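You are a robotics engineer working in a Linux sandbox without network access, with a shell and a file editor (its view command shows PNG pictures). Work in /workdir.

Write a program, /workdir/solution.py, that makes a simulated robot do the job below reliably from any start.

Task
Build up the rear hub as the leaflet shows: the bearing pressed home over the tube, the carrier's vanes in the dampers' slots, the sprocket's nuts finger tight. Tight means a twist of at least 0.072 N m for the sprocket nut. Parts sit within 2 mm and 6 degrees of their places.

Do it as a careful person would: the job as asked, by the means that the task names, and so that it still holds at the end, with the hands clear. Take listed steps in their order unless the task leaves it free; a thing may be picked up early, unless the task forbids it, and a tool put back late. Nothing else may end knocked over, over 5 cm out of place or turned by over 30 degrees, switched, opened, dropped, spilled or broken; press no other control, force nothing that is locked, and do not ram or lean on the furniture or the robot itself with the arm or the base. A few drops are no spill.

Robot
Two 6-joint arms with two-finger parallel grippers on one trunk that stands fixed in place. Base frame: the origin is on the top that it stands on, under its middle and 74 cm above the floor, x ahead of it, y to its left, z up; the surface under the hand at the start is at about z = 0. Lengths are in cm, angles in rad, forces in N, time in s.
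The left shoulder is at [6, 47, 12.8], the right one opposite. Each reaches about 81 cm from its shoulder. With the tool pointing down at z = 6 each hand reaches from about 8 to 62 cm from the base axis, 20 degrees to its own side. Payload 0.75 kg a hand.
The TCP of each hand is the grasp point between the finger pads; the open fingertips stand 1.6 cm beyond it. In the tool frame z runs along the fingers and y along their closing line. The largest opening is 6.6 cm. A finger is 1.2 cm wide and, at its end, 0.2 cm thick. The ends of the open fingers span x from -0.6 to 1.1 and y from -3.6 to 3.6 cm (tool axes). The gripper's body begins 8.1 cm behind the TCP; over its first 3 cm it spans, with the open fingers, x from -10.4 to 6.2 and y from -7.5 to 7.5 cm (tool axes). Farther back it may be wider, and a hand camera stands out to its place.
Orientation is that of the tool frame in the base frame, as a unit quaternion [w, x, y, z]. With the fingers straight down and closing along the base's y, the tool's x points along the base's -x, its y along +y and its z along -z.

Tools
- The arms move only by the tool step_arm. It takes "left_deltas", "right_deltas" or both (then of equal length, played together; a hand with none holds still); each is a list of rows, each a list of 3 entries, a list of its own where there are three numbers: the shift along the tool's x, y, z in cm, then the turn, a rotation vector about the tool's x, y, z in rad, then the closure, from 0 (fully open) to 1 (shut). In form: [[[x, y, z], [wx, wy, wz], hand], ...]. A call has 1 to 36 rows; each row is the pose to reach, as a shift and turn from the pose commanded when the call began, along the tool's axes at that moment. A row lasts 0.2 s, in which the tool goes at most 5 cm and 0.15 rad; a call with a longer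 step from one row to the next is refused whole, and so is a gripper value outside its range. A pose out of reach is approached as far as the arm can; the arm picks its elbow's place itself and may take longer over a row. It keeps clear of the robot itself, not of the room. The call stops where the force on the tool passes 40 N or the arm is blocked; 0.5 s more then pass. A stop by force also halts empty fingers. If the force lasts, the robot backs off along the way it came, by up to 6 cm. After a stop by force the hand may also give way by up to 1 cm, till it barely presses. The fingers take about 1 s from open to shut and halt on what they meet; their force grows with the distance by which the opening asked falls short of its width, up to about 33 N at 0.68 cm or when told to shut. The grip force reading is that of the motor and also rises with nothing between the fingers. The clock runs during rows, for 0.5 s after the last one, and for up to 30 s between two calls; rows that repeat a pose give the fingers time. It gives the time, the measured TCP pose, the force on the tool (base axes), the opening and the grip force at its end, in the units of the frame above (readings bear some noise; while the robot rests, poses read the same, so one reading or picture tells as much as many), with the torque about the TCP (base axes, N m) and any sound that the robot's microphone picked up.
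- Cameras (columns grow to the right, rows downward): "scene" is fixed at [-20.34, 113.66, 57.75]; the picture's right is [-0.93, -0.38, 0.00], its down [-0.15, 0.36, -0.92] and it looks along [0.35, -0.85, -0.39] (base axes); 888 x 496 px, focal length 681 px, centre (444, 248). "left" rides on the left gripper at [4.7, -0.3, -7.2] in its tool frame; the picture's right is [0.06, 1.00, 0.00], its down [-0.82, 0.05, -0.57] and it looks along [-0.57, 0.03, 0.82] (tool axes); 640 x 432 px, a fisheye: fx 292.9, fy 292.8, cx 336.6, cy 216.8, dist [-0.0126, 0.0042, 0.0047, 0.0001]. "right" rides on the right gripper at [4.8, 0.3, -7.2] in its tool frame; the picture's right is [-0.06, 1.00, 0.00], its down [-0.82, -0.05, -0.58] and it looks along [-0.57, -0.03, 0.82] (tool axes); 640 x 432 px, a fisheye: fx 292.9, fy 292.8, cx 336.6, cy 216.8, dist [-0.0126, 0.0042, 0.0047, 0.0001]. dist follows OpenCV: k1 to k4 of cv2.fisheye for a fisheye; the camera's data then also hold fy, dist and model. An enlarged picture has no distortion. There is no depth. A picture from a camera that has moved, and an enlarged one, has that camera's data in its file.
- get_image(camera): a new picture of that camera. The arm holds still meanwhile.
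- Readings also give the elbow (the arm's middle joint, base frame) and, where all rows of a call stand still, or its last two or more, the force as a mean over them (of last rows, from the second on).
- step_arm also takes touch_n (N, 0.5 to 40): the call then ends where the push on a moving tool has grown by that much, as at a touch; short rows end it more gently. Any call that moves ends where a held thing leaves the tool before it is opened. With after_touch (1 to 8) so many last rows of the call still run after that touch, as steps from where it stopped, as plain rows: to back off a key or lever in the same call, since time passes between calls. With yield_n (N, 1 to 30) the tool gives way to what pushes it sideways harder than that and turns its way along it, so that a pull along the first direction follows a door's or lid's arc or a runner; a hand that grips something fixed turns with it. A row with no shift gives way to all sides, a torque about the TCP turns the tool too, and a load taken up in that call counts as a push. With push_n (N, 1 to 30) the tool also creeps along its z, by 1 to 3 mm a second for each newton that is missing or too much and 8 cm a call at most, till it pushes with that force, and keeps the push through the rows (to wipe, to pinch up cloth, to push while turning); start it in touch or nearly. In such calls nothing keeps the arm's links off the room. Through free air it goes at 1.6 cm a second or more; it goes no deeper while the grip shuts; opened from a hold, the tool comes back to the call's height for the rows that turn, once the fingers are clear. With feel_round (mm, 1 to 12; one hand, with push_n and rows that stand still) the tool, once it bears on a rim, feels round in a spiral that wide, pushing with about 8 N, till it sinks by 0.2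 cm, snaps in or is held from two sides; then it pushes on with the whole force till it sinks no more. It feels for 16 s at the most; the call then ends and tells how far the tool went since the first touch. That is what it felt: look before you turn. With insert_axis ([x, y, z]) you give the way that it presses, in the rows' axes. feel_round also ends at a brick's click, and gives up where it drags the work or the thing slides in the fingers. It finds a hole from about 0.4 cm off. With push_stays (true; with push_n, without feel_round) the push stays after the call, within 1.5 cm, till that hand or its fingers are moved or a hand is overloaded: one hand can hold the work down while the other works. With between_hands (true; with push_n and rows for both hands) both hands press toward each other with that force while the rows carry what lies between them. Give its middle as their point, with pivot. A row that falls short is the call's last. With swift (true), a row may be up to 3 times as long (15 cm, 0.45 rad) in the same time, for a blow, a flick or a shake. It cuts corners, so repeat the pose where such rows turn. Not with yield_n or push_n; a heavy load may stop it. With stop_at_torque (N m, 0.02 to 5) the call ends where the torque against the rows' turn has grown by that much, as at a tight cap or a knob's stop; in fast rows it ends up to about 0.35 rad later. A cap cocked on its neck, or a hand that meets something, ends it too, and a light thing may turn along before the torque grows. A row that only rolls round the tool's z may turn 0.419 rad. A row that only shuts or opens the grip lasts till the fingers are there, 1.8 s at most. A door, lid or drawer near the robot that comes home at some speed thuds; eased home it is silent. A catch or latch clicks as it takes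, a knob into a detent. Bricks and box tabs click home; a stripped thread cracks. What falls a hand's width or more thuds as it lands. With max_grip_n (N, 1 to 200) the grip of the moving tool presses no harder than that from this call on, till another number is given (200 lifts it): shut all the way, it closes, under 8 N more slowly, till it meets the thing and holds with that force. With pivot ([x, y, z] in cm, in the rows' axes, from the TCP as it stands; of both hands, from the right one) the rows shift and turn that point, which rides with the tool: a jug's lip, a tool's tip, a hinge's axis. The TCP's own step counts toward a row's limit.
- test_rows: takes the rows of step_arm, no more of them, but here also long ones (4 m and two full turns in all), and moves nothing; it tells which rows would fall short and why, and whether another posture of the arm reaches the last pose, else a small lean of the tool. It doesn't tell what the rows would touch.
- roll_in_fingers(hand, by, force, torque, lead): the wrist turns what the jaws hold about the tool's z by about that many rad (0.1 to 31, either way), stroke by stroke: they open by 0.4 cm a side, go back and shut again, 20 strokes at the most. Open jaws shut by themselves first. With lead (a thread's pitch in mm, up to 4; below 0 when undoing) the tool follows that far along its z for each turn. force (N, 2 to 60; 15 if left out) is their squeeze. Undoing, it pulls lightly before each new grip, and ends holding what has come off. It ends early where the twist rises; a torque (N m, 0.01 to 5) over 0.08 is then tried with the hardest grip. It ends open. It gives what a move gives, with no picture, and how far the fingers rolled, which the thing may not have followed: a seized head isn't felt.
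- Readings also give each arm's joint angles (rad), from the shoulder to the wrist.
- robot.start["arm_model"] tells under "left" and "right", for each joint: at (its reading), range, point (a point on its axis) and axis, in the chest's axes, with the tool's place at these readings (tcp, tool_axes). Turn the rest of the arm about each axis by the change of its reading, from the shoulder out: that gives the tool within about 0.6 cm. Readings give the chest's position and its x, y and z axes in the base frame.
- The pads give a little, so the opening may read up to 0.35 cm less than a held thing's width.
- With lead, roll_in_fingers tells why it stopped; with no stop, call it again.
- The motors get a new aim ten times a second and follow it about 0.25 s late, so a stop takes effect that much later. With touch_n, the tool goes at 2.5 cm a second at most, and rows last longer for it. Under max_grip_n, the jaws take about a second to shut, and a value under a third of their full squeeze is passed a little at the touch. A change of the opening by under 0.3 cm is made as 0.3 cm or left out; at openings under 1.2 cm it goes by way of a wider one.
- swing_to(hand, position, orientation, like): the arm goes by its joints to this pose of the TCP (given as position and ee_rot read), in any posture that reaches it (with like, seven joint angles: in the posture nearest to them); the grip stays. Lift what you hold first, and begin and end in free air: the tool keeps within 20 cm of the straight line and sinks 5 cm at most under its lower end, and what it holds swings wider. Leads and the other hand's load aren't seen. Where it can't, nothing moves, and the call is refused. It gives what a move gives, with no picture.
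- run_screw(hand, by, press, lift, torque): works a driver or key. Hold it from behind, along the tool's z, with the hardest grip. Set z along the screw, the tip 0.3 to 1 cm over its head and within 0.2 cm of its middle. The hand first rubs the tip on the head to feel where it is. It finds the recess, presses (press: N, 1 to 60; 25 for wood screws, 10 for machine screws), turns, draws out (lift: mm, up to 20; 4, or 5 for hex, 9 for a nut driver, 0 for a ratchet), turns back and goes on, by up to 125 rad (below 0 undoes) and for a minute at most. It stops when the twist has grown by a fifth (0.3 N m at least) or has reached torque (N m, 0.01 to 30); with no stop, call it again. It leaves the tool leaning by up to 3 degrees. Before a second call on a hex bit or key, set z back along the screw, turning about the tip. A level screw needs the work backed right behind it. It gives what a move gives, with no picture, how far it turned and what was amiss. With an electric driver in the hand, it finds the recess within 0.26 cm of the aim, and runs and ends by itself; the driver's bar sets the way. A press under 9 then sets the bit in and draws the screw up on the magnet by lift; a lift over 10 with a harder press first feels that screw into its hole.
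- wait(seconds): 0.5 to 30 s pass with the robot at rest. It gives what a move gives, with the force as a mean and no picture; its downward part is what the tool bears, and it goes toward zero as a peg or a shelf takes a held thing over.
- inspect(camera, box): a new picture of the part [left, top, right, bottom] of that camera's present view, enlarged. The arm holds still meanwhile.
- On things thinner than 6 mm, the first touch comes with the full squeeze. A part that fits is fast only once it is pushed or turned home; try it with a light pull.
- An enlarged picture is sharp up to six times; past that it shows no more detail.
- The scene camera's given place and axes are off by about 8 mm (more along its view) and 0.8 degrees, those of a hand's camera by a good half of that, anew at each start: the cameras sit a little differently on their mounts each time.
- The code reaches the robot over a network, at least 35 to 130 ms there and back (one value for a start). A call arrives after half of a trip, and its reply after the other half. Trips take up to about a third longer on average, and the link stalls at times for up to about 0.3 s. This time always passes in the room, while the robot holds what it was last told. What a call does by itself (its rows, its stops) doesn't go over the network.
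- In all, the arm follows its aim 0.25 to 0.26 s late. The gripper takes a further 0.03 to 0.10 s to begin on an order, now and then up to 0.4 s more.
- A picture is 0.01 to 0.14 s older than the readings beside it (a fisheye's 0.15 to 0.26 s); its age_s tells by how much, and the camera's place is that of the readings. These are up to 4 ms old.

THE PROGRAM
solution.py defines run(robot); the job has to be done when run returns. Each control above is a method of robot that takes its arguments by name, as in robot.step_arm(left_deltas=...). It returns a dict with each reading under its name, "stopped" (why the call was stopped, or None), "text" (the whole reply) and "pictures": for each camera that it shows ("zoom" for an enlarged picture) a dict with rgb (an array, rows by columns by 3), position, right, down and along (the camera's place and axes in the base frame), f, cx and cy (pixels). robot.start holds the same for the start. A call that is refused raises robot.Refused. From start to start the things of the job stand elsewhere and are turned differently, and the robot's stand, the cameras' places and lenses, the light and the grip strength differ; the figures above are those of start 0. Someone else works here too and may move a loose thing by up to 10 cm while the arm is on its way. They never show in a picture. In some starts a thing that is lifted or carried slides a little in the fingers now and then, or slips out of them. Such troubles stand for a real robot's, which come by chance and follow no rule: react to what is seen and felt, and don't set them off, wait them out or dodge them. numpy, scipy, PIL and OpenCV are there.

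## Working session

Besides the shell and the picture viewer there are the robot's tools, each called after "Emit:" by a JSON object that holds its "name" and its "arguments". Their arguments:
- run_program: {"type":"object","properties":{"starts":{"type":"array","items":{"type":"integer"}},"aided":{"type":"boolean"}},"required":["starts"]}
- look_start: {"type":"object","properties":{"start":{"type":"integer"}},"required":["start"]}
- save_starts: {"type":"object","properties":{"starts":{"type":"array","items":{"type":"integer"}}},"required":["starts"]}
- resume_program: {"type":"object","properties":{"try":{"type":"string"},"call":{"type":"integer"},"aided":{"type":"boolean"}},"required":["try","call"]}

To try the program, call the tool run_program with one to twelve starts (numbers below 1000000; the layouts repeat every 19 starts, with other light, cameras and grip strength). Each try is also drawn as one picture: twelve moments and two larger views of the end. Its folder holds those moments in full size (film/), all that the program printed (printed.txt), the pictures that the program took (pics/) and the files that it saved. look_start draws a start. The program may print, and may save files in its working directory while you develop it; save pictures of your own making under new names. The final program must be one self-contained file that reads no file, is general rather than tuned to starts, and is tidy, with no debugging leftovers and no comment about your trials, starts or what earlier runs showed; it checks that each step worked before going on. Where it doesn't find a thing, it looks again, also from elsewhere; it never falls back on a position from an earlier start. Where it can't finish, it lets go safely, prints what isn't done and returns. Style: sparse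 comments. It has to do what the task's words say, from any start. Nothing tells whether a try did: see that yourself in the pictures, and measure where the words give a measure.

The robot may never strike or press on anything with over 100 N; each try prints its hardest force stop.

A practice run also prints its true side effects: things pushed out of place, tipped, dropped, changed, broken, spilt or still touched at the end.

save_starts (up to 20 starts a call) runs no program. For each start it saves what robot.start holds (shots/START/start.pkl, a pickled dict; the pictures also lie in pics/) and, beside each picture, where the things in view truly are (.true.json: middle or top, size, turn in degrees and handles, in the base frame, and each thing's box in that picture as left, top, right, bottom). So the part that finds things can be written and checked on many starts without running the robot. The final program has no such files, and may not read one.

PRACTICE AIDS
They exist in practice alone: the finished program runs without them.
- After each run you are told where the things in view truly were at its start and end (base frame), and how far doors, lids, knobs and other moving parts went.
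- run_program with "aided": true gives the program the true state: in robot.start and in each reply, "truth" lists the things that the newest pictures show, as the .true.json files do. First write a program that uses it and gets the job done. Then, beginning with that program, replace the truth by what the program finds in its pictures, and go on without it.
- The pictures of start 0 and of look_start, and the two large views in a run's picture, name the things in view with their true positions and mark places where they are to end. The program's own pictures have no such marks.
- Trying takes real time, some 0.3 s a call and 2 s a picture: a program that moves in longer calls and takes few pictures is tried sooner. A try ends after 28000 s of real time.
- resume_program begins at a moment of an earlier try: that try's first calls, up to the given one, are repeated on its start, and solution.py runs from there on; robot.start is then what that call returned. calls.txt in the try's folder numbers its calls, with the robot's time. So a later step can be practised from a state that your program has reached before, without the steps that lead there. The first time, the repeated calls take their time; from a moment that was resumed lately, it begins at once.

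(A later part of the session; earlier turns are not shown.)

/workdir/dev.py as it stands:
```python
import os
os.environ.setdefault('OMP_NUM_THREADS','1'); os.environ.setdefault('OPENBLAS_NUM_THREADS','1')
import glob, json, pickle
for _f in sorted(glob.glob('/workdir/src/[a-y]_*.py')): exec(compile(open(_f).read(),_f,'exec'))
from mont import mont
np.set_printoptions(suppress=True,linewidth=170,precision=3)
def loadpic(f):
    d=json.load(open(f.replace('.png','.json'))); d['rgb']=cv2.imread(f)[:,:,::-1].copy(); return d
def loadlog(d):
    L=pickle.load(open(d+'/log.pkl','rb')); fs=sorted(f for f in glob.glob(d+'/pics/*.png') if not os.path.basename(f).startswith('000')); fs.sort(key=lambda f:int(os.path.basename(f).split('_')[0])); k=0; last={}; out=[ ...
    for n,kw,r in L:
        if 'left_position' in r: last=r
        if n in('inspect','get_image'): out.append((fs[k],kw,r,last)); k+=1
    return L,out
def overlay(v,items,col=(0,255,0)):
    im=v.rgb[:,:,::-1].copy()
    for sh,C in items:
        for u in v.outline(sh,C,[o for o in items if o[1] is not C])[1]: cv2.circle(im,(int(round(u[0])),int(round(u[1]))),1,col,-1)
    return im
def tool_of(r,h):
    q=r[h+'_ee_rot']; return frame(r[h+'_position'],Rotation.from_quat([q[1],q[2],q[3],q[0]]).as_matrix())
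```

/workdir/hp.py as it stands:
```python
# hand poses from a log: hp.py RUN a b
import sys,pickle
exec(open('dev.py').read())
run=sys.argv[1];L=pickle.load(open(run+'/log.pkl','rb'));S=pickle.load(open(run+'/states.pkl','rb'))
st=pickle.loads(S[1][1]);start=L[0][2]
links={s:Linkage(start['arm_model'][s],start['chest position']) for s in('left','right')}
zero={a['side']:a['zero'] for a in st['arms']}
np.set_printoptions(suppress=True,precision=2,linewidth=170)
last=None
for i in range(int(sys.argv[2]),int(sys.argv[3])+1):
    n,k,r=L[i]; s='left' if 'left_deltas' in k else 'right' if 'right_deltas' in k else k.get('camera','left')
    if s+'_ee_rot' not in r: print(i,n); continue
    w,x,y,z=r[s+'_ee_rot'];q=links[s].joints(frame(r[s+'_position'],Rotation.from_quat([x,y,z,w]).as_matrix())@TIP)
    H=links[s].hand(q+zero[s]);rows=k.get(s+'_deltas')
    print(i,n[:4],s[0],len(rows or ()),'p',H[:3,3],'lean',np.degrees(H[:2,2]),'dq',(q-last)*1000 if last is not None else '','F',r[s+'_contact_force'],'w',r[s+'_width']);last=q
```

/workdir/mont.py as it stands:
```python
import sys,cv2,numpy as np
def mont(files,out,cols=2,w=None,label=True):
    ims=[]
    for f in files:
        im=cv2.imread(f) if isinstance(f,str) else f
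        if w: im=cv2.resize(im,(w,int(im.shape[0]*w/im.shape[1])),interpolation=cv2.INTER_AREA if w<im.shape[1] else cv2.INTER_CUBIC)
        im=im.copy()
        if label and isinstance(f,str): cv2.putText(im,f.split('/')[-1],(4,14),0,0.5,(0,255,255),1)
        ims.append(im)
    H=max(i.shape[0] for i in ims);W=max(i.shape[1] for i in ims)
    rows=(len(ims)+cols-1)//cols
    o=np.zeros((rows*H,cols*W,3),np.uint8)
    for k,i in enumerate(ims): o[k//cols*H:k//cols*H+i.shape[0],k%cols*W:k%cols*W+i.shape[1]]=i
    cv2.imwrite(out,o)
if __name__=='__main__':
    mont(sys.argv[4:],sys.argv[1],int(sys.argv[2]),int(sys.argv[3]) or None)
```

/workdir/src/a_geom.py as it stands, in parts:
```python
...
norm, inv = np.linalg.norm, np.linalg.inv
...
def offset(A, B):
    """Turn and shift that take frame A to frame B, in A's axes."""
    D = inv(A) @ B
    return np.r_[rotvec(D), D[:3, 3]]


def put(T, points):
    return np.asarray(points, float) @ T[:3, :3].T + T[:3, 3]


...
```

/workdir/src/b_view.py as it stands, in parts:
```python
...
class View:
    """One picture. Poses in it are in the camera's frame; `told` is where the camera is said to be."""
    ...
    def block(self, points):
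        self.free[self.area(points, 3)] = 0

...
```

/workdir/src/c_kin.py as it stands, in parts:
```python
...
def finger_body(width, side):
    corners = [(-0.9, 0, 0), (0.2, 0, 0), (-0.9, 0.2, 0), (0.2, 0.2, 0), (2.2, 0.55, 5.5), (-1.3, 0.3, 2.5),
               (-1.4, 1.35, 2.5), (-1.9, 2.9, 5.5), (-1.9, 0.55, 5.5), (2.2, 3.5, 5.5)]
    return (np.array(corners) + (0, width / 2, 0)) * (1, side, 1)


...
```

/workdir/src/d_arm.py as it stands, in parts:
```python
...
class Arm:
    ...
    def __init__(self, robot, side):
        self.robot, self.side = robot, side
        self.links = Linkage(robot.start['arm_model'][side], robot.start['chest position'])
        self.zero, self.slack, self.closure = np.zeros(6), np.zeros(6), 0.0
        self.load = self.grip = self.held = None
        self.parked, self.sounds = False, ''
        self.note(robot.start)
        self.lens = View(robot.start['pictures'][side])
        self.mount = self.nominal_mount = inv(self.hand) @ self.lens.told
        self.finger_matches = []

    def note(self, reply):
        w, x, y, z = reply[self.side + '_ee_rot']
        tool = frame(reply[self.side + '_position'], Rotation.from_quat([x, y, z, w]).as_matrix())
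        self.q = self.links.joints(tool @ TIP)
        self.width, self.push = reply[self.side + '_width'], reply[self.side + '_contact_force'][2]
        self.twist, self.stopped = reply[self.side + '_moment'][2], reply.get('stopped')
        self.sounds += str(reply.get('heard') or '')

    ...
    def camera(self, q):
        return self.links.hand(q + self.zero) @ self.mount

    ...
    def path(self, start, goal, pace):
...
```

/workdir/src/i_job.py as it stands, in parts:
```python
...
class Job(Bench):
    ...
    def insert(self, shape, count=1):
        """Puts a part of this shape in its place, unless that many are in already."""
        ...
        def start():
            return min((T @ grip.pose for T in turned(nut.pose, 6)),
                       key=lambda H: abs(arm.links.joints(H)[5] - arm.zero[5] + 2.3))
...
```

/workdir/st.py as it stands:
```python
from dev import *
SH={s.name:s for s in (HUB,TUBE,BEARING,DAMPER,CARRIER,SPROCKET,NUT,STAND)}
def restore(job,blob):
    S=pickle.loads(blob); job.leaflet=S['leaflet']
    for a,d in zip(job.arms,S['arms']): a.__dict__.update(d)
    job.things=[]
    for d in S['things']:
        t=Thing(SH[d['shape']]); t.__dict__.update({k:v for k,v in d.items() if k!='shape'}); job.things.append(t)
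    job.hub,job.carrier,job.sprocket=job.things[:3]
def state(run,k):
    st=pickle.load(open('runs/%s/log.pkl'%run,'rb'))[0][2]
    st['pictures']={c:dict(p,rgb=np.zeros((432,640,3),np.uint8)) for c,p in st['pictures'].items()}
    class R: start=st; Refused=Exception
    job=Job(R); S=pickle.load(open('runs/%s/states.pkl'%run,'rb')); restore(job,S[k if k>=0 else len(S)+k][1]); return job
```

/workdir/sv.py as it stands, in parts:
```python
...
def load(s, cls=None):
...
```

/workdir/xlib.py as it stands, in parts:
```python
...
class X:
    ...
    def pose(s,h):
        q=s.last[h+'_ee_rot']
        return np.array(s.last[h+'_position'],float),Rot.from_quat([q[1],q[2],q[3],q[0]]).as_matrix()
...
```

```bash
cd /workdir && awk '$1>=165 && $1<=320' runs/031_start232/trace.txt | cut -c1-170; head -8 runs/031_start233/trace.txt | cut -c1-330
```

```text
 165    match l hub 0.65 n408 [0.03 -0.13 1.74 deg | -0.02 0.68 -0.17] true d(-0.8 0.1) z[0.0, 7.1] yaw -0 tilt 0
 165    lane (array([23.127, -1.225]), array([23.127, -1.225])) []
 165  GRASP tube left (9.19 10.56 0.00 | 0.0 tilt 0.0) span 37 cost 0.0 q5 0.1 w 1.55/3.4 tilt 0
 167    match l tube 0.64 n109 [-0.08 -0.32 0.00 deg | 0.00 -0.38 0.12] true d(-0.9 -0.1) z[0.0, 4.8] yaw 0 tilt 0
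 174    lower left -0.01 push 0.8
 175    grasped w 1.58 push 7.5 [0.00 0.00 0.00 deg | 0.13 0.00 0.10]
 178 !! HITCH the tube sits badly in the fingers
 178    lane (array([23.127, -1.225]), array([23.127, -1.225])) []
 180    held 0.15/0.42 slid 0.06 [0.03 1.40 0.00 deg | 0.08 -0.00 0.10] w 1.58 true d(-0.8 0.1) z[8.4, 13.2] yaw 0 tilt 1
 181    match l hub 0.67 n345 [0.01 -0.18 0.01 deg | 0.02 -0.05 -0.04] true d(-0.9 0.2) z[0.0, 7.1] yaw -0 tilt 0
 190    held 0.20/0.68 slid 0.14 [0.12 -0.26 0.00 deg | 0.13 0.00 -0.01] w 1.58 true d(-0.8 -0.0) z[5.8, 10.7] yaw 0 tilt 2
 199    held 0.10/0.73 slid 0.00 [0.09 -0.31 0.00 deg | 0.13 0.00 -0.01] w 1.58 true d(-0.8 0.1) z[5.7, 10.6] yaw 0 tilt 1
 200    lower left 2.66 push 5.7
 201    feel z 6.61  it sank and bears again, or is held from two sides; the commanded pose is now th
 201    let go (23.17 -1.35 3.21 | -64.7 tilt 0.5) hand tilt 0
 204    match l tube 0.82 n78 [0.27 -0.56 0.00 deg | -0.07 -0.05 0.40] true d(-0.8 0.1) z[1.0, 5.8] yaw 0 tilt 0
 204 !! HITCH the tube is not in its seat
 204  LOOK FOR tube
 210    match l hub 0.74 n490 [-0.01 0.01 -0.08 deg | -0.04 -0.01 0.04] true d(-0.8 0.2) z[0.0, 7.1] yaw -0 tilt 0
 210    identify tube 3 [23.1 -1.2  4. ] 12.0 -> 0.36 ('(23.12 -0.99 0.78 | -64.7 tilt 4.2)', 'true d(-0.8 0.1) z[1.0, 5.8] yaw 0 tilt 0')
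 216    identify tube 3 [23.1 -1.2  3.2] 0.9 -> 0.48 ('(23.12 -1.10 0.84 | -64.7 tilt 2.6)', 'true d(-0.8 0.1) z[1.0, 5.8] yaw 0 tilt 0')
 216    FIND tube  fitted (23.14 -1.29 0.88 | -87.2 tilt 0.0)
 216 STEP 2 insert ['bearing'] t 0
 216  GRASP bearing left (29.87 11.05 0.00 | -0.0 tilt 0.0) span 43 cost 0.0 q5 0.2 w 3.55/5.2 tilt 0
 218    match l bearing 0.73 n174 [0.26 0.10 -0.00 deg | -0.07 0.12 -0.12] true d(-0.8 0.1) z[0.0, 1.2] yaw 0 tilt 0
 223    lower left 0.02 push 2.3
 224    grasped w 3.53 push 7.1 [0.00 0.00 0.00 deg | 0.00 0.00 0.06]
 227    held 0.11/0.59 slid 0.04 [0.15 -0.17 0.00 deg | -0.01 -0.00 0.10] w 3.53 true d(-0.8 0.2) z[10.3, 11.5] yaw 0 tilt 0
 228    match l hub 0.70 n314 [0.02 -0.22 -0.03 deg | 0.05 0.04 -0.02] true d(-0.9 0.1) z[0.0, 7.1] yaw -0 tilt 0
 237    held 0.11/0.57 slid 0.01 [0.18 0.04 0.00 deg | -0.01 -0.00 0.09] w 3.53 true d(-0.8 0.2) z[7.1, 8.3] yaw 0 tilt 0
 239    lower left 0.34 push 3.9
 239    let go (23.16 -1.31 6.70 | -64.9 tilt 0.4) hand tilt 0
 242    match l bearing 0.55 n167 [0.80 -7.54 -0.04 deg | -0.02 -0.03 0.69] true d(-0.8 0.1) z[5.8, 8.5] yaw 0 tilt 17
 242 STEP 3 press_bearing [] t 0
 244    match l hub 0.65 n355 [-0.14 -0.14 0.10 deg | -0.05 -0.04 -0.01] true d(-0.8 0.2) z[0.0, 7.1] yaw -0 tilt 0
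 249    lower left 0.97 push 6.2
 250    bear 12 z 7.72 [0.2, -0.7, 13.6]  
 251    bear 22 z 7.72 [0.7, 0.5, 18.6]  
 252    bear 30 z 7.73 [-0.2, -0.8, 28.5]  
 253    bear 36 z 7.73 [0.0, 0.7, 30.0]  
 254    bear 48 z 7.70 [-0.1, -1.3, 3.7]  stopped in row 3 (left hand): the force on the tool passed its limit at 43 N (the readings
 255    lane (array([23.139, -1.289]), array([23.139, -1.289])) []
 257    match l hub 0.65 n373 [0.02 -0.18 -0.02 deg | 0.01 0.05 0.00] true d(-0.8 0.1) z[0.0, 7.1] yaw -0 tilt 0
 266    lower left 0.78 push 8.8
 267    bear 12 z 7.54 [-1.4, 0.2, 9.9]  
 268    bear 22 z 7.55 [0.1, -2.7, 18.5]  
 269    bear 30 z 7.55 [-1.2, -0.1, 23.7]  
 270    bear 36 z 7.54 [-0.7, -2.6, 32.7]  
 271    bear 48 z 7.52 [-1.0, 0.2, 5.7]  stopped in row 3 (left hand): the force on the tool passed its limit at 43 N (the readings
 272    lane (array([23.13, -1.24]), array([23.13, -1.24])) []
 274    match l hub 0.67 n376 [-0.08 -0.17 -0.05 deg | 0.00 -0.01 0.00] true d(-0.8 0.1) z[0.0, 7.1] yaw -0 tilt 0
 280    lower left 0.62 push 6.0
 281    bear 12 z 7.35 [1.5, -2.9, 12.5]  
 282    bear 22 z 7.36 [0.0, -1.1, 18.4]  
 283    bear 30 z 7.36 [1.3, -4.8, 28.8]  
 284    bear 36 z 7.37 [2.0, -6.3, 33.5]  
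 285    bear 48 z 7.36 [-0.2, -1.3, 5.6]  stopped in row 3 (left hand): the force on the tool passed its limit at 44 N (the readings
 286    lane (array([23.139, -1.249]), array([23.139, -1.249])) []
 288    match l hub 0.66 n362 [-0.11 -0.20 -0.07 deg | 0.02 -0.01 -0.01] true d(-0.8 0.1) z[0.0, 7.1] yaw -0 tilt 0
 294    lower left 0.36 push 7.1
 295    bear 12 z 7.10 [1.7, -5.9, 10.9]  
 296    bear 22 z 7.10 [2.4, -6.2, 18.6]  
 297    bear 30 z 7.11 [2.1, -6.0, 24.9]  
 298    bear 36 z 7.10 [3.0, -7.6, 33.3]  
 299    bear 48 z 7.08 [1.0, -0.1, 6.4]  stopped in row 3 (left hand): the force on the tool passed its limit at 40 N (the readings
 300    lane (array([23.157, -1.247]), array([23.157, -1.247])) []
 302    match l hub 0.74 n376 [-0.05 -0.22 0.15 deg | 0.00 0.00 0.03] true d(-0.8 0.1) z[0.0, 7.1] yaw -0 tilt 0
 311    lower left 0.24 push 7.5
 312    bear 12 z 6.98 [0.8, 0.8, 10.2]  
 313    bear 22 z 6.97 [0.6, 2.3, 15.2]  
 314    bear 30 z 6.91 [0.3, 0.4, 23.1] snap 
 315    bear 0 z 6.91 [-0.2, 0.7, -0.1] snap 
 316 STEP 4 insert ['damper', 1] t 482
 316  GRASP damper right (41.76 -38.31 0.00 | 133.5 tilt 0.0) span 37 cost 0.0 q5 -0.1 w 2.98/4.8 tilt 0
 319    match r damper 0.70 n135 [0.47 0.08 -0.33 deg | 0.04 0.03 -0.11] true d(-0.7 0.1) z[0.0, 2.4] yaw -0 tilt 0
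   0 STEP 0 new [] t 0
  57    match r hub 0.79 n432 [-0.12 -0.26 -0.09 deg | -0.08 -0.15 0.02] true d(0.5 0.1) z[0.0, 7.1] yaw -0 tilt 0
  59    match r carrier 0.81 n375 [-0.10 -0.51 -0.07 deg | 0.02 0.00 -0.04] true d(0.5 0.1) z[0.0, 4.6] yaw -0 tilt 0
  61    match r carrier 0.74 n378 [-0.09 0.00 -0.27 deg | 0.00 -0.06 -0.03] true d(0.4 0.1) z[0.0, 4.6] yaw -0 tilt 0
  63    match r carrier 0.76 n379 [0.40 0.06 -0.16 deg | -0.10 -0.02 -0.09] true d(0.5 0.2) z[0.0, 4.6] yaw -0 tilt 0
  66    match l hub 0.68 n470 [-0.14 0.49 -0.45 deg | -0.06 0.09 -0.00] true d(0.5 -0.1) z[0.0, 7.1] yaw 0 tilt 0
  68    match l sprocket 0.81 n408 [-0.36 0.74 0.06 deg | -0.07 0.01 -0.05] true d(0.6 -0.1) z[2.2, 2.8] yaw 0 tilt 0
  70    match l sprocket 0.85 n405 [-0.11 0.45 -0.00 deg | 0.02 -0.00 0.02] true d(0.5 -0.1) z[2.2, 2.8] yaw 0 tilt 0
```

```bash
cd /workdir && cat > rp.py <<'E'
from dev import *
class Replay:
    Refused=type('Refused',(Exception,),{})
    def __init__(s,run):
        d='runs/'+run; s.L,out=loadlog(d); s.files=[o[0] for o in out]; s.k=0; s.n=0
        s.start=dict(s.L[0][2]); s.start['pictures']={c:dict(p,rgb=cv2.imread('%s/pics/000_%s.png'%(d,c))[:,:,::-1].copy() if os.path.exists('%s/pics/000_%s.png'%(d,c)) else np.zeros((432,640,3),np.uint8)) for c,p in s.start['pictures'].items()}
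    def __getattr__(s,name):
        def call(**kw):
            s.n+=1; n,_,r=s.L[s.n]
            if n!=name: raise StopIteration('diverged at %d'%s.n)
            r=dict(r)
            if n in('inspect','get_image'):
                r['pictures']={c:dict(p,rgb=cv2.imread(s.files[s.k])[:,:,::-1].copy()) for c,p in r['pictures'].items()}; s.k+=1
            return r
        return call
def view_at(job,run,call):
    """the View of a logged inspect call, with job's calibration"""
    L,out=loadlog('runs/'+run); idx=[i for i,e in enumerate(L) if e[0] in('inspect','get_image')]; f,kw,r,last=out[idx.index(call)]
    arm=job.arms[kw['camera']=='right']; arm.note(last); v=View(dict(r['pictures']['zoom'],rgb=cv2.imread(f)[:,:,::-1].copy()))
    v.arm,v.q,v.pose,v.load=arm,arm.q,arm.camera(arm.q),None
    for side in (-1,1): v.block(put(inv(arm.mount),finger_body(arm.width,side)))
    return v
E
grep -E "stock|found" runs/031_start233/trace.txt | head -5| cut -c1-250; for r in runs/02[68]* runs/031*; do [ -f $r/trace.txt ] && (echo -n "$r: "; awk '/GRASP bearing/{f=1} f&&/held/{h=1} h&&/lower|feel|let go|match . bearing/{printf "%s | ", $0} /bear 12/{print $0; exit}' $r/trace.txt | sed 's/  */ /g; s/the commanded.*now//; s/true d([^)]*)//' | cut -c1-330); done
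```

```text
  72    stock 18 missing ['nut']
  90    stock 9 missing ['nut']
 109    stock 9 missing ['nut']
 109    found hub(41,8) car(34,-12) spr(39,26) tub(21,-24) bea(27,17) dam(37,-43) nut(19,-13) dam(47,-36) nut(26,7) dam(16,3) nut(29,39) dam(49,-16) sta(39,26) [[-1.7, 0.3, 0.0, 4.3, 1.0, 2.5], [0.9, 0.1, -0.2, -2.6, 1.5, 0.1]]
 420    stock 1 missing ['nut']
runs/026_start209:  112 lower True left 0.61 push 8.2 | 122 lower False left 0.05 push 1.8 | 137 lower False left -0.01 push 0.5 | 154 lower False left -0.04 push 1.9 | 159 match l bearing 0.72 n162 [0.03 0.39 -0.00 deg | -0.02 -0.00 -0.02]  z[0.0, 1.2] yaw 0 tilt 0 | 167 lower False left 0.01 push 1.4 | 180 lower True left 0.20 push 7.5 | 191 low
runs/026_start213:  189 lower True left 0.28 push 8.5 | 203 lower True left 0.24 push 6.3 | 204 bear 12 z 6.99 [0.9, -1.7, 12.0] 
runs/026_start217:  158 lower True left 0.17 push 6.9 | 172 lower True left 0.44 push 11.3 | 173 bear 12 z 7.19 [0.8, -1.4, 13.2] 
runs/026_start223:  147 lower True left 0.12 push 5.7 | 157 lower True left 0.50 push 12.4 | 158 bear 12 z 7.25 [-0.4, -0.7, 11.1] 
runs/028_start228:  108 lower True left 0.65 push 9.8 | 118 lower False left -0.07 push 1.4 | 132 lower False left -0.03 push 0.7 | 146 lower False left -0.07 push 1.8 | 157 lower True left 2.61 push 6.0 | 176 lower False left 0.08 push 1.6 | 181 match l bearing 0.80 n164 [0.04 0.29 0.00 deg | 0.00 -0.01 0.04]  z[0.0, 1.2] yaw 0 tilt 0 | 190 lower
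runs/028_start229:  185 lower True left -0.00 push 6.0 | 198 lower True left 0.42 push 6.7 | 199 bear 12 z 7.16 [-0.3, 0.9, 9.0] 
runs/028_start230:  152 lower True left 0.13 push 7.7 | 162 lower True left 0.39 push 12.0 | 163 bear 12 z 7.13 [0.0, -2.6, 13.3] 
runs/028_start231:  87 lower True left 0.54 push 8.1 | 98 lower False left 0.00 push 1.5 | 106 lower True left 0.64 push 9.7 | 119 lower False left -0.01 push 1.1 | 131 lower True left 0.29 push 12.5 | 
runs/028_start232:  237 lower True left 0.26 push 4.6 | 247 lower True left 0.24 push 12.4 | 248 bear 12 z 6.99 [0.8, 0.0, 13.9] 
runs/028_start233:  223 lower True left 0.37 push 6.5 | 239 lower True left 0.23 push 8.3 | 249 lower True left 0.60 push 8.6 | 250 bear 12 z 7.34 [-0.2, -0.2, 10.9] 
runs/028_start234:  489 lower True left 0.37 push 6.5 | 504 lower True left 0.48 push 7.5 | 512 lower True left 0.61 push 12.2 | 516 match r bearing 0.79 n162 [0.02 0.32 0.00 deg | -0.03 0.01 -0.00]  z[0.0, 1.2] yaw 0 tilt 0 | 526 lower False left -0.02 push 0.8 | 540 lower True left 0.08 push 8.4 | 553 lower True left 0.41 push 9.4 | 554 bear 12 
runs/028_start235:  181 lower True left 0.28 push 9.6 | 191 lower True left 0.39 push 12.0 | 192 bear 12 z 7.14 [0.1, 2.6, 13.2] 
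runs/028_start236:  156 lower True left 0.16 push 5.5 | 170 lower True left 0.47 push 8.2 | 171 bear 12 z 7.21 [0.9, 1.0, 9.6] 
runs/028_start237:  136 lower True left 0.35 push 4.6 | 149 lower True left 0.12 push 4.8 | 159 lower True left 0.27 push 6.5 | 160 bear 12 z 7.01 [0.4, 0.1, 10.6] 
runs/028_start238: runs/028_start239:  220 lower True left 0.20 push 4.3 | 230 lower True left 0.53 push 4.5 | 231 bear 12 z 7.27 [-0.8, -1.1, 10.5] 
runs/031_start229:  180 lower left 0.05 push 5.9 | 180 let go (20.62 1.24 6.60 | 79.6 tilt 0.3) hand tilt 1 | 183 match r bearing 0.77 n166 [0.17 0.34 -0.00 deg | 0.04 0.02 0.12]  z[6.0, 7.2] yaw 0 tilt 0 | 191 lower left 0.38 push 12.2 | 192 bear 12 z 7.13 [0.1, -2.1, 9.7] 
runs/031_start230:  290 lower left 0.20 push 8.6 | 290 let go (21.07 -0.42 6.71 | -64.1 tilt 0.3) hand tilt 0 | 293 match l bearing 0.76 n164 [-0.21 0.35 0.00 deg | -0.02 0.00 0.13]  z[6.0, 7.2] yaw 0 tilt 0 | 301 lower left 0.38 push 7.0 | 302 bear 12 z 7.12 [1.1, -3.0, 12.1] 
runs/031_start232:  239 lower left 0.34 push 3.9 | 239 let go (23.16 -1.31 6.70 | -64.9 tilt 0.4) hand tilt 0 | 242 match l bearing 0.55 n167 [0.80 -7.54 -0.04 deg | -0.02 -0.03 0.69]  z[5.8, 8.5] yaw 0 tilt 17 | 249 lower left 0.97 push 6.2 | 250 bear 12 z 7.72 [0.2, -0.7, 13.6] 
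runs/031_start233:  242 lower left 0.17 push 4.5 | 242 let go (20.73 -0.83 6.90 | -77.2 tilt 0.4) hand tilt 1 | 245 match l bearing 0.72 n164 [-0.90 -0.16 0.00 deg | -0.04 0.04 0.15]  z[6.0, 7.2] yaw 0 tilt 0 | 255 lower left 0.63 push 4.6 | 256 bear 12 z 7.36 [-0.2, -0.4, 9.6] 
```

```bash
cd /workdir && cat > tmp/d1.py <<'E'
import sys; sys.path.insert(0,'/workdir')
from st import *
def show(run,a,b):
    j=state(run,-1); L=pickle.load(open('runs/%s/log.pkl'%run,'rb'))
    side=[k for k in L[a+1][1] if 'deltas' in k][0][:-7]; arm=j.arms[side=='right']; H0=None
    for i in range(a,b+1):
        n,kw,r=L[i]
        if n!='step_arm' and H0 is not None: continue
        if n!='step_arm': r=[e[2] for e in L[:i] if e[0]=='step_arm'][-1]
        arm.note(r)
        if H0 is None: H0=arm.hand; q0=arm.q
        row=kw.get(side+'_deltas',[[[0]*3,[0]*3]])[-1]
        print(i,'cmd',np.array(row[0]).round(2),np.degrees(row[1]).round(1),'at',offset(H0,arm.hand)[3:].round(2),np.degrees(offset(H0,arm.hand)[:3]).round(1),'dq',(1000*(arm.q-q0)).round(0),r[side+'_contact_force'])
show('031_start230',838,854); show('031_start230',930,946)
E
python3 tmp/d1.py
```

```text
838 cmd [0 0 0] [0. 0. 0.] at [0. 0. 0.] [-0. -0.  0.] dq [0. 0. 0. 0. 0. 0.] [0.1, 0.4, 7.6]
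839 cmd [-0.24 -0.23 -0.73] [-0.3 -0.8 -0.5] at [ 0.   -0.01 -0.  ] [-0.1 -0.1 -0. ] dq [ 1. -1.  1. -2. -2.  1.] [1.7, -1.0, 1.3]
840 cmd [-0.01 -0.06  0.  ] [-0.   0.  -0.4] at [ 0.   -0.01 -0.  ] [-0.1 -0.1 -0. ] dq [ 1. -1.  1. -2. -2.  1.] [1.2, -0.8, 2.3]
841 cmd [-0.01 -0.06  0.  ] [-0.1  0.  -0.4] at [ 0.   -0.01 -0.  ] [-0.1 -0.1  0.2] dq [ 0. -1.  1. -2. -2. -2.] [1.3, -0.4, 0.1]
842 cmd [-0.01 -0.06  0.  ] [-0.1  0.  -0.3] at [ 0.01 -0.02 -0.  ] [ 0.1 -0.1  0.7] dq [ -1.  -1.   2.   1.  -2. -14.] [1.2, -0.7, 0.3]
843 cmd [-0.01 -0.05  0.  ] [0.  0.1 0.1] at [ 0.02 -0.03 -0.  ] [ 0.1 -0.1  0.8] dq [ -1.  -1.   1.   1.  -2. -15.] [1.9, -1.5, 0.5]
844 cmd [-0.   -0.05  0.  ] [0.  0.  0.1] at [ 0.03 -0.04 -0.  ] [ 0.1 -0.2  1. ] dq [ -1.  -3.   5.   0.  -7. -18.] [2.4, -0.4, 0.2]
845 cmd [-0.   -0.04  0.  ] [0.  0.1 0.2] at [ 0.02 -0.03 -0.  ] [ 0.2 -0.1  1.1] dq [ -2.  -2.   3.   4.  -3. -23.] [0.9, 0.5, -4.2]
846 cmd [-0.   -0.04  0.  ] [0.1 0.1 0.3] at [ 0.05 -0.27 -0.07] [0.1 0.1 1.2] dq [ -6.   1.   1.   2.  -1. -28.] [0.8, 1.3, -6.0]
847 cmd [ 0.01  0.1  -0.04] [ 0.1 -0.1  0.4] at [-0.03 -0.25 -0.08] [-0.1  0.3  1.1] dq [ -5.   1.   2.  -0.   2. -23.] [1.2, 1.1, -4.0]
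848 cmd [-0.03  0.09 -0.05] [-0.  -0.1  0.3] at [-0.03 -0.25 -0.09] [-0.1  0.3  1.1] dq [ -5.   1.   2.  -0.   2. -23.] [-1.0, 2.3, -5.9]
849 cmd [-0.03  0.09 -0.05] [-0.  -0.1  0.3] at [-0.02 -0.24 -0.09] [0.  0.3 0.6] dq [ -5.   2.  -1.   2.   4. -17.] [-1.7, 2.8, -7.6]
850 cmd [-0.02  0.08 -0.05] [ 0.  -0.2  0. ] at [-0.02 -0.24 -0.09] [-0.2  0.3  0.6] dq [ -4.   3.  -2.  -1.   5. -15.] [0.2, 2.9, -8.2]
851 cmd [-0.02  0.08 -0.05] [-0.1 -0.2  0. ] at [ 0.04 -0.2  -0.1 ] [-0.2  0.2  0.2] dq [-3.  3. -2. -2.  2. -7.] [-0.6, 2.2, -4.0]
852 cmd [ 0.01  0.05 -0.06] [-0.1 -0.1 -0.2] at [ 0.04 -0.2  -0.1 ] [-0.2  0.2  0.2] dq [-3.  3. -2. -2.  2. -7.] [0.5, 1.6, -5.1]
853 cmd [ 0.16 -0.14  0.39] [ 0.2  0.6 -0.1] at [ 0.04 -0.2  -0.1 ] [-0.2  0.2  0.2] dq [-3.  3. -2. -2.  2. -7.] [0.7, 0.1, -0.4]
854 cmd [0. 0. 0.] [0. 0. 0.] at [ 0.07 -0.19 -0.1 ] [-0.2  0.   0.2] dq [-3.  2. -0. -3. -1. -7.] [0.9, -1.7, -0.2]
930 cmd [0 0 0] [0. 0. 0.] at [0. 0. 0.] [-0. -0. -0.] dq [0. 0. 0. 0. 0. 0.] [0.6, -1.6, 2.3]
931 cmd [-0.19  0.45  0.03] [-0.1 -0.1 -0.7] at [0. 0. 0.] [-0. -0. -0.] dq [0. 0. 0. 0. 0. 0.] [-2.6, 5.6, 0.3]
932 cmd [-0.    0.13  0.  ] [-0.   0.  -0.3] at [ 0.03  0.02 -0.01] [-0.1  0.2  0.2] dq [ 0.  5. -8. -0.  8. -4.] [-2.3, 4.9, 0.5]
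933 cmd [ 0.02  0.12 -0.  ] [-0.  -0.1 -0.2] at [ 0.03  0.03 -0.02] [-0.1  0.1  0.3] dq [ 1.  3. -4. -1.  3. -5.] [-2.8, 3.9, 3.5]
934 cmd [ 0.01  0.11 -0.01] [-0.1 -0.  -0.1] at [ 0.04  0.03 -0.02] [-0.1  0.1  0.4] dq [ 1.  3. -5. -1.  3. -6.] [-1.8, 3.3, 4.7]
935 cmd [ 0.02  0.11 -0.01] [-0.1 -0.  -0.1] at [ 0.04  0.04 -0.02] [-0.1  0.1  0.4] dq [ 1.  3. -5. -1.  3. -6.] [-2.3, 3.5, 5.5]
936 cmd [ 0.02  0.1  -0.01] [-0.1 -0.  -0.1] at [ 0.05  0.05 -0.02] [-0.1  0.1  0.4] dq [ 1.  4. -6. -1.  4. -6.] [-3.1, 4.7, 2.6]
937 cmd [ 0.03  0.1  -0.01] [-0.1 -0.  -0.1] at [ 0.05  0.05 -0.02] [-0.2  0.1  0.4] dq [ 2.  4. -7. -4.  5. -4.] [-2.3, 3.3, 3.0]
938 cmd [ 0.03  0.09 -0.01] [-0.1 -0.1 -0.1] at [ 0.05  0.05 -0.02] [-0.2  0.1  0.4] dq [ 2.  4. -7. -4.  5. -4.] [-2.7, 1.9, 4.5]
939 cmd [ 0.03  0.09 -0.01] [-0.1 -0.1 -0.1] at [ 0.05  0.06 -0.02] [-0.2  0.1  0.4] dq [ 2.  5. -7. -4.  5. -4.] [-2.6, 3.2, 2.1]
940 cmd [ 0.03  0.09 -0.01] [-0.1 -0.1 -0.1] at [ 0.1   0.09 -0.02] [-0.1 -0.2  0.6] dq [ 2.  2. -2. -2. -3. -9.] [-3.4, 1.2, 7.7]
941 cmd [ 0.05  0.07 -0.01] [-0.1  0.1  0.1] at [ 0.1   0.1  -0.02] [ 0.  -0.3  0.6] dq [ 2.  0.  0. -1. -6. -9.] [-4.0, 0.6, 7.2]
942 cmd [ 0.05  0.07 -0.01] [-0.   0.2  0. ] at [ 0.1   0.1  -0.02] [ 0.  -0.3  0.6] dq [ 2.  0.  0. -1. -6. -9.] [-2.8, -0.6, 3.6]
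943 cmd [ 0.05  0.07 -0.01] [-0.   0.2  0. ] at [ 0.1   0.1  -0.02] [ 0.  -0.3  0.6] dq [ 2.  0.  0. -1. -6. -9.] [-3.5, -1.8, 2.1]
944 cmd [ 0.05  0.07 -0.01] [-0.   0.2  0. ] at [ 0.08  0.12 -0.02] [ 0.1 -0.2  0.6] dq [ 2.  1. -0.  0. -5. -8.] [-3.2, 1.2, -0.4]
945 cmd [-0.39 -1.4  -0.16] [ 0.7 -0.7  1.2] at [ 0.06  0.14 -0.02] [ 0.  -0.2  0.6] dq [ 3.  1. -2. -1. -2. -7.] [-0.7, 0.8, 0.9]
946 cmd [0. 0. 0.] [0. 0. 0.] at [ 0.18  0.2  -0.04] [ 0.1 -0.6  0.6] dq [  3.   1.  -0.  -1. -11.  -6.] [0.5, -1.2, 0.5]
```

```bash
cd /workdir && grep -n "def resume" -B2 -A14 x4a.py | cut -c1-200; sed -n 1,60p x11.py | cut -c1-220; tail -3 runs/031_start230/calls.txt | cut -c1-200; sed -n 820,824p runs/031_start230/calls.txt | cut -c1-160
```

```text
50-
51-SHAPES = {s.name: s for s in (HUB, TUBE, BEARING, DAMPER, CARRIER, SPROCKET, NUT)}
52:def resume(robot, first, state):
53-    L = _pk.load(open('/workdir/runs/%s/log.pkl' % first, 'rb')); S = _pk.load(open('/workdir/runs/%s/state.pkl' % state, 'rb'))
54-    now = robot.start; start = dict(L[0][2]); start['pictures'] = {c: dict(p, rgb=np.zeros((432, 640, 3), np.uint8)) for c, p in start['pictures'].items()}
55-    robot.start = start; b = Bench(robot)
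56-    for a, (z, m) in zip(b.arms, S['cal']):
57-        a.zero, a.mount = z, m; a.note(now); a.closure = float(np.clip(1 - a.width / 6.6, 0, 1))
58-    for n, p, r in S['things']: t = Thing(SHAPES[n], p); t.rest = r; b.things.append(t)
59-    b.leaflet = S['leaflet']
60-    return b, b.things[0]
61-def keep(b):
62-    _pk.dump(dict(cal=[(a.zero, a.mount) for a in b.arms], things=[(t.shape.name, t.pose, t.rest) for t in b.things], leaflet=b.leaflet), open('state.pkl', 'wb'))

# ---- dataset of drops (dev only)
def _collect(robot):
    job = Job(robot); job.attempt(job.survey, robot.Refused)
    seed = int(abs(robot.start['left_position'][0] * 100 + robot.start['right_position'][1] * 1000 + robot.start['left_joint angles'][1] * 1e4)); rng = np.random.default_rng(seed)
    stage = int(abs(robot.start['pictures']['scene']['position'][0] * 100)) % 4
    job.attempt(job.settle_hub, robot.Refused)
    fits = [[], [DAMPER] * 2, [DAMPER] * 4 + [CARRIER], [DAMPER, DAMPER, CARRIER, SPROCKET]][stage]
    drops = [[(TUBE, 4), (DAMPER, 5), (BEARING, 5), (DAMPER, 8), (NUT, 16), (DAMPER, 9), (CARRIER, 9)],
             [(DAMPER, 4), (TUBE, 16), (DAMPER, 7), (NUT, 16), (BEARING, 8), (CARRIER, 6)],
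             [(NUT, 16), (TUBE, 16), (NUT, 16), (SPROCKET, 6)],
             [(NUT, 5), (NUT, 5), (NUT, 6), (DAMPER, 9), (DAMPER, 9), (NUT, 4)]][stage]
    for s in fits: job.attempt(lambda: job.insert(s), robot.Refused)
    out = []
    for shape, r in drops:
        try:
            job.failures = 0
            ts = [t for t in job.loose(shape) if t.known]
            way = ts and job.plan(ts, lambda arm, grip: 0.1 * arm.span(job.hub.pose))
            if not way: continue
            thing, arm = way[:2]; job.pick(*way)
            xy = job.hub.xy + polar(r * rng.uniform(0.5, 1.1), arm.bearing(job.hub.pose) + PI + rng.uniform(-1.5, 1.5))
            H = leaning(rng.uniform(0, 0.3), rng.uniform(0, 6.3)) @ upright(yaw=arm.bearing(job.hub.pose))
            H = frame((*xy, job.crown.top + 2.5 + 0.3 * shape.radius) - (H @ arm.held)[:3, 3]) @ H
            job.travel(arm, H); thing.pose = arm.hand @ arm.held; arm.load = None; thing.known = False
            arm.jaws(arm.OPEN if shape is not SPROCKET else 2.2); arm.rise(4); arm.set_opening(arm.OPEN)
            point = np.r_[thing.xy, 4]; views = []
            for twist, leans in ((0, (0, .15, .3, .45)), (2.1, (0, .15, .3, .45)), (-2.1, (0, .15, .3, .45)), (0, (0.5, 0.4))):
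                V = job.vantage(arm, point, 27, twist, leans)
                if V is not None:
                    job.travel(arm, V); v = arm.look(box=(166, 0, 506, 340)); v.arm = None
                    views.append(dict(rgb=v.rgb, f=v.f, centre=v.centre, pose=v.pose, free=np.packbits(v.free), truth=_R.last_truth))
            out.append(dict(shape=shape.name, drop=thing.pose, views=views, known=[(t.shape.name, t.pose, t.fitted) for t in job.standing()], leaflet=job.leaflet))
            T_('DROP', shape.name, len(views), _true(shape, thing.pose)); _pk.dump(out, open('drops.pkl', 'wb'))
        except (Hitch, robot.Refused):
            job.failures = 1
            try: job.regroup(); [job.set_down(a) for a in job.arms if a.load]
            except Exception: pass
    print('stage', stage, len(out))
_run = _collect
948 1508.8 s step_arm
949 1508.8 s inspect
950 1513.4 s step_arm
820 1371.4 s step_arm
821 1372.4 s step_arm
822 1373.8 s step_arm
823 1377.3 s step_arm
824 1377.4 s inspect
```

```bash
cd /workdir && awk '$1>=385 && $1<=395' runs/031_start230/trace.txt | cut -c1-150; awk '$1>=146 && $1<=172' runs/031_start229/trace.txt | cut -c1-150;  awk '$1>=236 && $1<=280' runs/031_start229/trace.txt | cut -c1-150; python3 hp.py 031_start229 157 168 | cut -c1-170; for n in 229 230 232 233; do grep -A1 "let go" runs/031_start$n/trace.txt | grep match | grep -v hub | cut -c1-120; done | sort -k4,4 | awk '{$1="";$2="";print}' | sed 's/true d([^)]*)//'
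```

```text
 387    held 0.22/0.64 slid 0.04 [-0.22 0.48 1.27 deg | -0.02 0.01 0.11] w 2.98 true d(-0.3 -0.1) z[7.5, 10.0] yaw -1 tilt 0
 391    lower left 0.23 push 9.1
 391    let go (20.97 3.32 5.49 | 93.4 tilt 0.3) hand tilt 0
 394    match r damper 0.62 n105 [2.11 1.81 -1.19 deg | -0.13 0.21 0.38] true d(-0.2 0.1) z[4.6, 7.0] yaw 1 tilt 0
 394 !! HITCH the damper is not in its seat
 394  LOOK FOR damper
 146    identify tube 3 [20.5  1.4  3.4] 0.9 -> 0.49 ('(20.54 1.37 5.82 | 170.1 tilt 178.5)', 'true d(-0.3 -0.0) z[1.0, 5.8] yaw 0 tilt 0')
 146    FIND tube  fitted (20.58 1.32 1.05 | 147.5 tilt 0.0)
 146 STEP 2 insert ['bearing'] t 0
 146  GRASP bearing right (19.70 -34.11 0.00 | -0.0 tilt 0.0) span 19 cost 0.0 q5 -0.0 w 3.55/5.2 tilt 0
 148    match r bearing 0.79 n173 [-0.17 0.23 0.00 deg | -0.06 -0.14 0.03] true d(-0.0 -0.1) z[0.0, 1.2] yaw 0 tilt 0
 155    lower left 0.06 push 1.1
 156    grasped w 3.51 push 6.0 [0.00 0.00 0.00 deg | 0.02 0.00 0.01]
 159    held 0.09/0.73 slid 0.05 [0.01 -0.38 -0.00 deg | -0.00 0.00 0.04] w 3.51 true d(-0.2 -0.0) z[9.5, 10.8] yaw 0 tilt 1
 160    match r hub 0.76 n300 [-0.03 -0.02 -0.13 deg | 0.01 -0.08 -0.06] true d(-0.2 -0.0) z[0.0, 7.1] yaw 0 tilt 0
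 168 !! HITCH the hand does not get to its place
 169    lane (array([20.583,  1.247]), array([22.,  1.])) []
 171    held 0.09/0.70 slid 0.01 [0.05 -0.44 -0.00 deg | 0.00 0.00 0.04] w 3.51 true d(-0.2 -0.1) z[10.3, 11.6] yaw 0 tilt 1
 172    match r hub 0.74 n309 [-0.07 -0.05 0.15 deg | 0.01 0.03 0.06] true d(-0.2 -0.1) z[0.0, 7.1] yaw -0 tilt 0
 236    match r hub 0.80 n220 [-0.05 -0.01 -0.05 deg | -0.03 0.00 0.01] true d(-0.2 -0.1) z[0.0, 7.1] yaw -0 tilt 0
 240    held 0.22/0.65 slid 0.04 [-1.46 1.91 -0.74 deg | -0.08 -0.05 -0.11] w 2.99 true d(-0.3 -0.2) z[7.7, 10.5] yaw 1 tilt 2
 245    lower left 0.11 push 5.9
 245    let go (16.78 1.90 5.49 | 169.9 tilt 0.5) hand tilt 2
 248    match r damper 0.42 n131 [0.03 -0.07 -1.65 deg | 0.05 0.06 0.57] true d(-0.1 0.0) z[4.3, 8.7] yaw 1 tilt 14
 248 !! HITCH the damper is not in its seat
 248  LOOK FOR damper
 254    match r hub 0.76 n390 [-0.02 0.08 -0.05 deg | -0.01 0.03 0.02] true d(-0.2 -0.1) z[0.0, 7.1] yaw 0 tilt 0
 254    identify damper 3 [16.7  1.9  4. ] 12.0 -> 0.35 ('(16.65 1.61 5.44 | 167.7 tilt 16.5)', 'true d(-0.2 0.0) z[4.3, 8.7] yaw 1 tilt 14')
 260    identify damper 3 [16.8  1.9  6.6] 1.2 -> 0.34 ('(16.71 1.68 5.28 | 168.5 tilt 14.3)', 'true d(-0.3 -0.0) z[4.3, 8.7] yaw 1 tilt 14')
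 260    FIND damper askew  (16.71 1.68 5.28 | 168.5 tilt 14.3)
 260  GRASP damper right (16.71 1.68 5.28 | 168.5 tilt 14.3) span 50 cost 4.3 q5 1.5 w 3.05/3.8 tilt 14
 262    match r damper 0.70 n149 [-1.12 -2.15 0.08 deg | -0.01 -0.08 -0.20] true d(-0.3 -0.0) z[4.3, 8.7] yaw 1 tilt 14
 270    lower left 0.01 push 0.3
 271    grasped w 3.07 push 1.0 [0.00 0.00 0.00 deg | 0.00 0.00 -0.04]
 272  SET DOWN damper
 274    held 0.45/0.61 slid 0.17 [0.54 0.45 -0.28 deg | -0.07 0.05 -0.14] w 3.07 true d(-0.2 -0.2) z[2.8, 5.3] yaw -0 tilt 2
  r bearing 0.77 n166 [0.17 0.34 -0.00 deg | 0.04 0.02 0.12]  z[6.0, 7.2] yaw 0 tilt 0
  l bearing 0.55 n167 [0.80 -7.54 -0.04 deg | -0.02 -0.03 0.69]  z[5.8, 8.5] yaw 0 tilt 17
  l bearing 0.72 n164 [-0.90 -0.16 0.00 deg | -0.04 0.04 0.15]  z[6.0, 7.2] yaw 0 tilt 0
  l bearing 0.76 n164 [-0.21 0.35 0.00 deg | -0.02 0.00 0.13]  z[6.0, 7.2] yaw 0 tilt 0
  r carrier 0.75 n332 [-0.02 -0.01 -0.24 deg | 0.10 -0.05 -0.03]  z[5.4, 10.0] yaw -0 tilt
  r carrier 0.74 n323 [-0.26 -0.41 -0.05 deg | -0.08 -0.16 -0.07]  z[5.4, 10.0] yaw -0 tilt
  r carrier 0.72 n346 [-0.18 -0.09 -0.04 deg | -0.05 -0.14 -0.14]  z[5.4, 10.0] yaw -0 tilt 0
  r carrier 0.75 n325 [0.14 0.24 -0.80 deg | 0.04 0.06 -0.01]  z[5.4, 10.0] yaw -0 tilt 0
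  r damper 0.74 n98 [0.32 0.88 0.18 deg | -0.01 0.00 -0.16]  z[4.6, 7.0] yaw -0 tilt 0
  r damper 0.42 n131 [0.03 -0.07 -1.65 deg | 0.05 0.06 0.57]  z[4.3, 8.7] yaw 1 tilt 14
  r damper 0.50 n131 [0.67 -1.07 1.23 deg | 0.08 0.20 0.22]  z[4.6, 7.0] yaw -2 tilt 0
  r damper 0.57 n132 [-1.57 -0.05 0.57 deg | -0.09 -0.06 0.15]  z[4.6, 7.0] yaw -1 tilt 0
  r damper 0.77 n95 [-0.03 0.85 0.06 deg | -0.01 0.00 -0.15]  z[4.6, 7.0] yaw -0 tilt 0
  r damper 0.61 n138 [-1.72 1.77 -0.58 deg | 0.01 -0.02 0.02]  z[4.6, 7.0] yaw 1 tilt 0
  r damper 0.70 n132 [2.59 0.07 -0.14 deg | 0.04 0.02 -0.00]  z[4.6, 7.0] yaw 1 tilt 0
  l damper 0.67 n109 [-0.17 0.86 0.31 deg | 0.01 0.19 -0.18]  z[4.6, 7.0] yaw -1 tilt 0
  r damper 0.63 n98 [-0.34 -0.36 -0.63 deg | -0.02 -0.02 -0.11]  z[4.6, 7.0] yaw 0 tilt 0
  r damper 0.60 n96 [1.16 -1.01 -0.00 deg | 0.07 -0.14 -0.10]  z[4.6, 7.0] yaw 1 tilt 0
  r damper 0.72 n102 [-0.63 1.53 -0.22 deg | 0.02 -0.05 -0.15]  z[4.6, 7.0] yaw 0 tilt 0
  r damper 0.62 n105 [2.11 1.81 -1.19 deg | -0.13 0.21 0.38]  z[4.6, 7.0] yaw 1 tilt 0
  r damper 0.70 n110 [0.23 1.04 0.53 deg | 0.06 0.02 -0.19]  z[4.6, 7.0] yaw 1 tilt 0
  r damper 0.60 n132 [1.86 1.39 -0.27 deg | 0.01 -0.07 0.06]  z[4.6, 7.0] yaw 0 tilt 0
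  r damper 0.60 n130 [4.51 0.06 -0.21 deg | 0.01 0.04 0.18]  z[4.6, 7.0] yaw -0 tilt 0
  r damper 0.56 n129 [-2.14 0.96 0.22 deg | -0.01 -0.08 0.30]  z[4.6, 7.0] yaw -1 tilt 0
  r damper 0.66 n125 [-0.85 0.69 -0.93 deg | 0.04 -0.11 -0.14]  z[4.6, 7.0] yaw -0 tilt 0
  l sprocket 0.76 n294 [0.06 -0.55 -0.21 deg | -0.11 -0.02 0.03]  z[7.7, 8.3] yaw 0 tilt 0
  l sprocket 0.69 n263 [-0.04 -0.30 -0.38 deg | 0.01 -0.08 0.02]  z[7.7, 8.3] yaw -0 tilt 0
  l sprocket 0.83 n297 [0.10 -0.07 -0.09 deg | -0.03 0.03 -0.02]  z[7.7, 8.3] yaw -0 tilt 0
  l sprocket 0.74 n211 [0.09 -0.08 0.11 deg | -0.01 0.01 0.00]  z[7.7, 8.3] yaw -0 tilt 0
  l sprocket 0.70 n290 [0.17 -0.28 0.66 deg | -0.06 -0.05 -0.03]  z[7.7, 8.3] yaw -0 tilt 0
  l sprocket 0.69 n303 [-0.05 -0.14 -0.00 deg | -0.08 0.04 -0.01]  z[7.7, 8.3] yaw -0 tilt
  l sprocket 0.67 n300 [0.08 -0.10 0.34 deg | -0.01 -0.00 -0.02]  z[7.7, 8.3] yaw -1 tilt 0
  l sprocket 0.69 n238 [-0.37 -0.01 0.21 deg | 0.01 0.03 -0.00]  z[7.7, 8.3] yaw -0 tilt 0
  l sprocket 0.76 n295 [0.10 -0.11 -0.17 deg | 0.03 0.01 0.04]  z[7.7, 8.3] yaw -1 tilt 0
  r sprocket 0.80 n273 [0.10 0.06 0.38 deg | 0.01 -0.05 -0.01]  z[7.7, 8.3] yaw 0 tilt 0
  l sprocket 0.77 n268 [0.04 -0.07 0.16 deg | -0.05 0.00 0.02]  z[7.7, 8.3] yaw 0 tilt 0
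  l sprocket 0.75 n278 [-0.36 0.03 0.48 deg | -0.01 0.07 0.02]  z[7.7, 8.3] yaw 0 tilt 0
  l sprocket 0.76 n266 [0.01 -0.04 -0.20 deg | 0.03 0.05 0.01]  z[7.7, 8.3] yaw -1 tilt 0
  l sprocket 0.69 n275 [0.06 -0.28 0.07 deg | -0.01 -0.02 0.02]  z[7.7, 8.3] yaw 0 tilt 0
  r sprocket 0.88 n181 [0.13 0.17 0.10 deg | -0.02 -0.01 -0.01]  z[7.7, 8.3] yaw -0 tilt 0
  r sprocket 0.86 n191 [0.21 0.00 0.91 deg | 0.04 0.15 0.02]  z[7.7, 8.3] yaw -0 tilt 0
  l sprocket 0.73 n255 [0.11 -0.14 0.06 deg | 0.02 -0.01 -0.03]  z[7.7, 8.3] yaw -0 tilt 0
  r sprocket 0.75 n282 [0.11 0.11 0.17 deg | 0.18 0.39 0.29]  z[7.7, 8.3] yaw 0 tilt 0
  r sprocket 0.77 n221 [0.14 -0.03 0.47 deg | 0.21 -0.30 -0.32]  z[7.7, 8.3] yaw 0 tilt 0
  r tube 0.76 n75 [-0.36 -0.30 -0.00 deg | -0.06 0.11 0.38]  z[1.0, 5.8] yaw 0 tilt 0
  l tube 0.82 n78 [0.27 -0.56 0.00 deg | -0.07 -0.05 0.40]  z[1.0, 5.8] yaw 0 tilt 0
  r tube 0.66 n83 [-0.86 -1.48 0.00 deg | 0.03 0.03 0.36]  z[1.0, 5.8] yaw 0 tilt 0
  r tube 0.70 n79 [-0.38 -0.64 0.00 deg | -0.14 0.02 0.33]  z[1.0, 5.8] yaw 0 tilt 0Traceback (most recent call last):
  File "/workdir/hp.py", line 4, in <module>
    run=sys.argv[1];L=pickle.load(open(run+'/log.pkl','rb'));S=pickle.load(open(run+'/states.pkl','rb'))
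                                  ~~~~^^^^^^^^^^^^^^^^^^^^^
FileNotFoundError: [Errno 2] No such file or directory: '031_start229/log.pkl'
```

```bash
cd /workdir && cp -r src src_v3 && cat > tmp/r1.py <<'E'
import sys; sys.path.insert(0,'/workdir')
from rp import *
import time
run_=sys.argv[1]; R=Replay(run_); out=[]
old=Job.check_seat
def cs(self,arm,thing):
    look=arm.look
    def lk(*a,**k):
        v=look(*a,**k); w=View.__new__(View); w.__dict__={k:x for k,x in v.__dict__.items() if k!='arm'}
        out.append((R.n,w,thing.shape.name,thing.pose.copy(),[(t.shape.name,t.pose.copy()) for t in self.stack if t is not thing])); return v
    arm.look=lk
    try: old(self,arm,thing)
    finally: del arm.look
Job.check_seat=cs
t=time.time()
try: run(R)
except StopIteration as e: print(e)
print(run_,R.n,len(out),time.time()-t); pickle.dump(out,open('tmp/seat_%s.pkl'%run_,'wb'))
E
(python3 tmp/r1.py 031_start229; python3 tmp/r1.py 031_start230) & (python3 tmp/r1.py 031_start232; python3 tmp/r1.py 031_start233); wait; python3 hp.py runs/031_start229 157 168 | cut -c1-170
```

```text
diverged at 257
031_start232 257 2 60.59001135826111
031_start229 792 9 96.83388423919678
031_start230 950 8 95.68568396568298
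031_start233 979 7 135.42719292640686
157 step r 4 p [ 19.86 -33.9    3.17] lean [-0.2  -0.11] dq  F [-0.1, 0.7, -3.0] w 3.51
158 step r 17 p [20.85  1.47  9.93] lean [0.49 1.05] dq [  513.57   928.25 -1474.68     4.     570.3   -101.13] F [-1.0, -4.1, -0.7] w 3.51
159 inspect
160 inspect
161 step r 1 p [19.89  1.67  9.89] lean [0.01 1.27] dq [23.02 -2.19  5.22 -8.56 -1.67 19.63] F [0.7, 5.0, 0.3] w 3.51
162 step r 5 p [20.68  1.24  8.29] lean [0.24 0.1 ] dq [-21.54 -14.2   77.97   9.44 -82.29 -17.15] F [0.3, 0.9, -0.3] w 3.51
163 step r 2 p [20.62  1.53  8.21] lean [-0.04 -0.44] dq [  3.85   1.91  -0.49  -2.04 -11.93   5.65] F [-0.1, -0.3, -0.4] w 3.51
164 step r 2 p [20.63  1.62  8.08] lean [-0.14 -0.68] dq [ 0.43  0.5   3.25 -0.5  -8.19  0.63] F [0.3, 0.0, 0.4] w 3.51
165 step r 2 p [20.6   1.42  7.66] lean [0.17 0.19] dq [-0.85  8.94 -0.83  0.79  7.97 -1.  ] F [-0.4, -3.1, -0.6] w 3.51
166 step r 2 p [20.62  1.54  7.58] lean [-0.02 -0.12] dq [ 1.03 -0.    2.41 -1.6  -8.51  2.93] F [1.5, 2.3, -0.1] w 3.51
167 step r 2 p [20.55  1.32  7.51] lean [0.18 0.35] dq [-0.39 -0.96  4.35  0.96  5.48 -2.1 ] F [-0.3, -1.8, -0.8] w 3.51
168 step r 2 p [20.69  1.84  7.99] lean [-0.23 -0.75] dq [  0.72   0.12 -16.73  -1.25  -3.92   0.84] F [-1.6, -3.8, -1.9] w 3.51
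```

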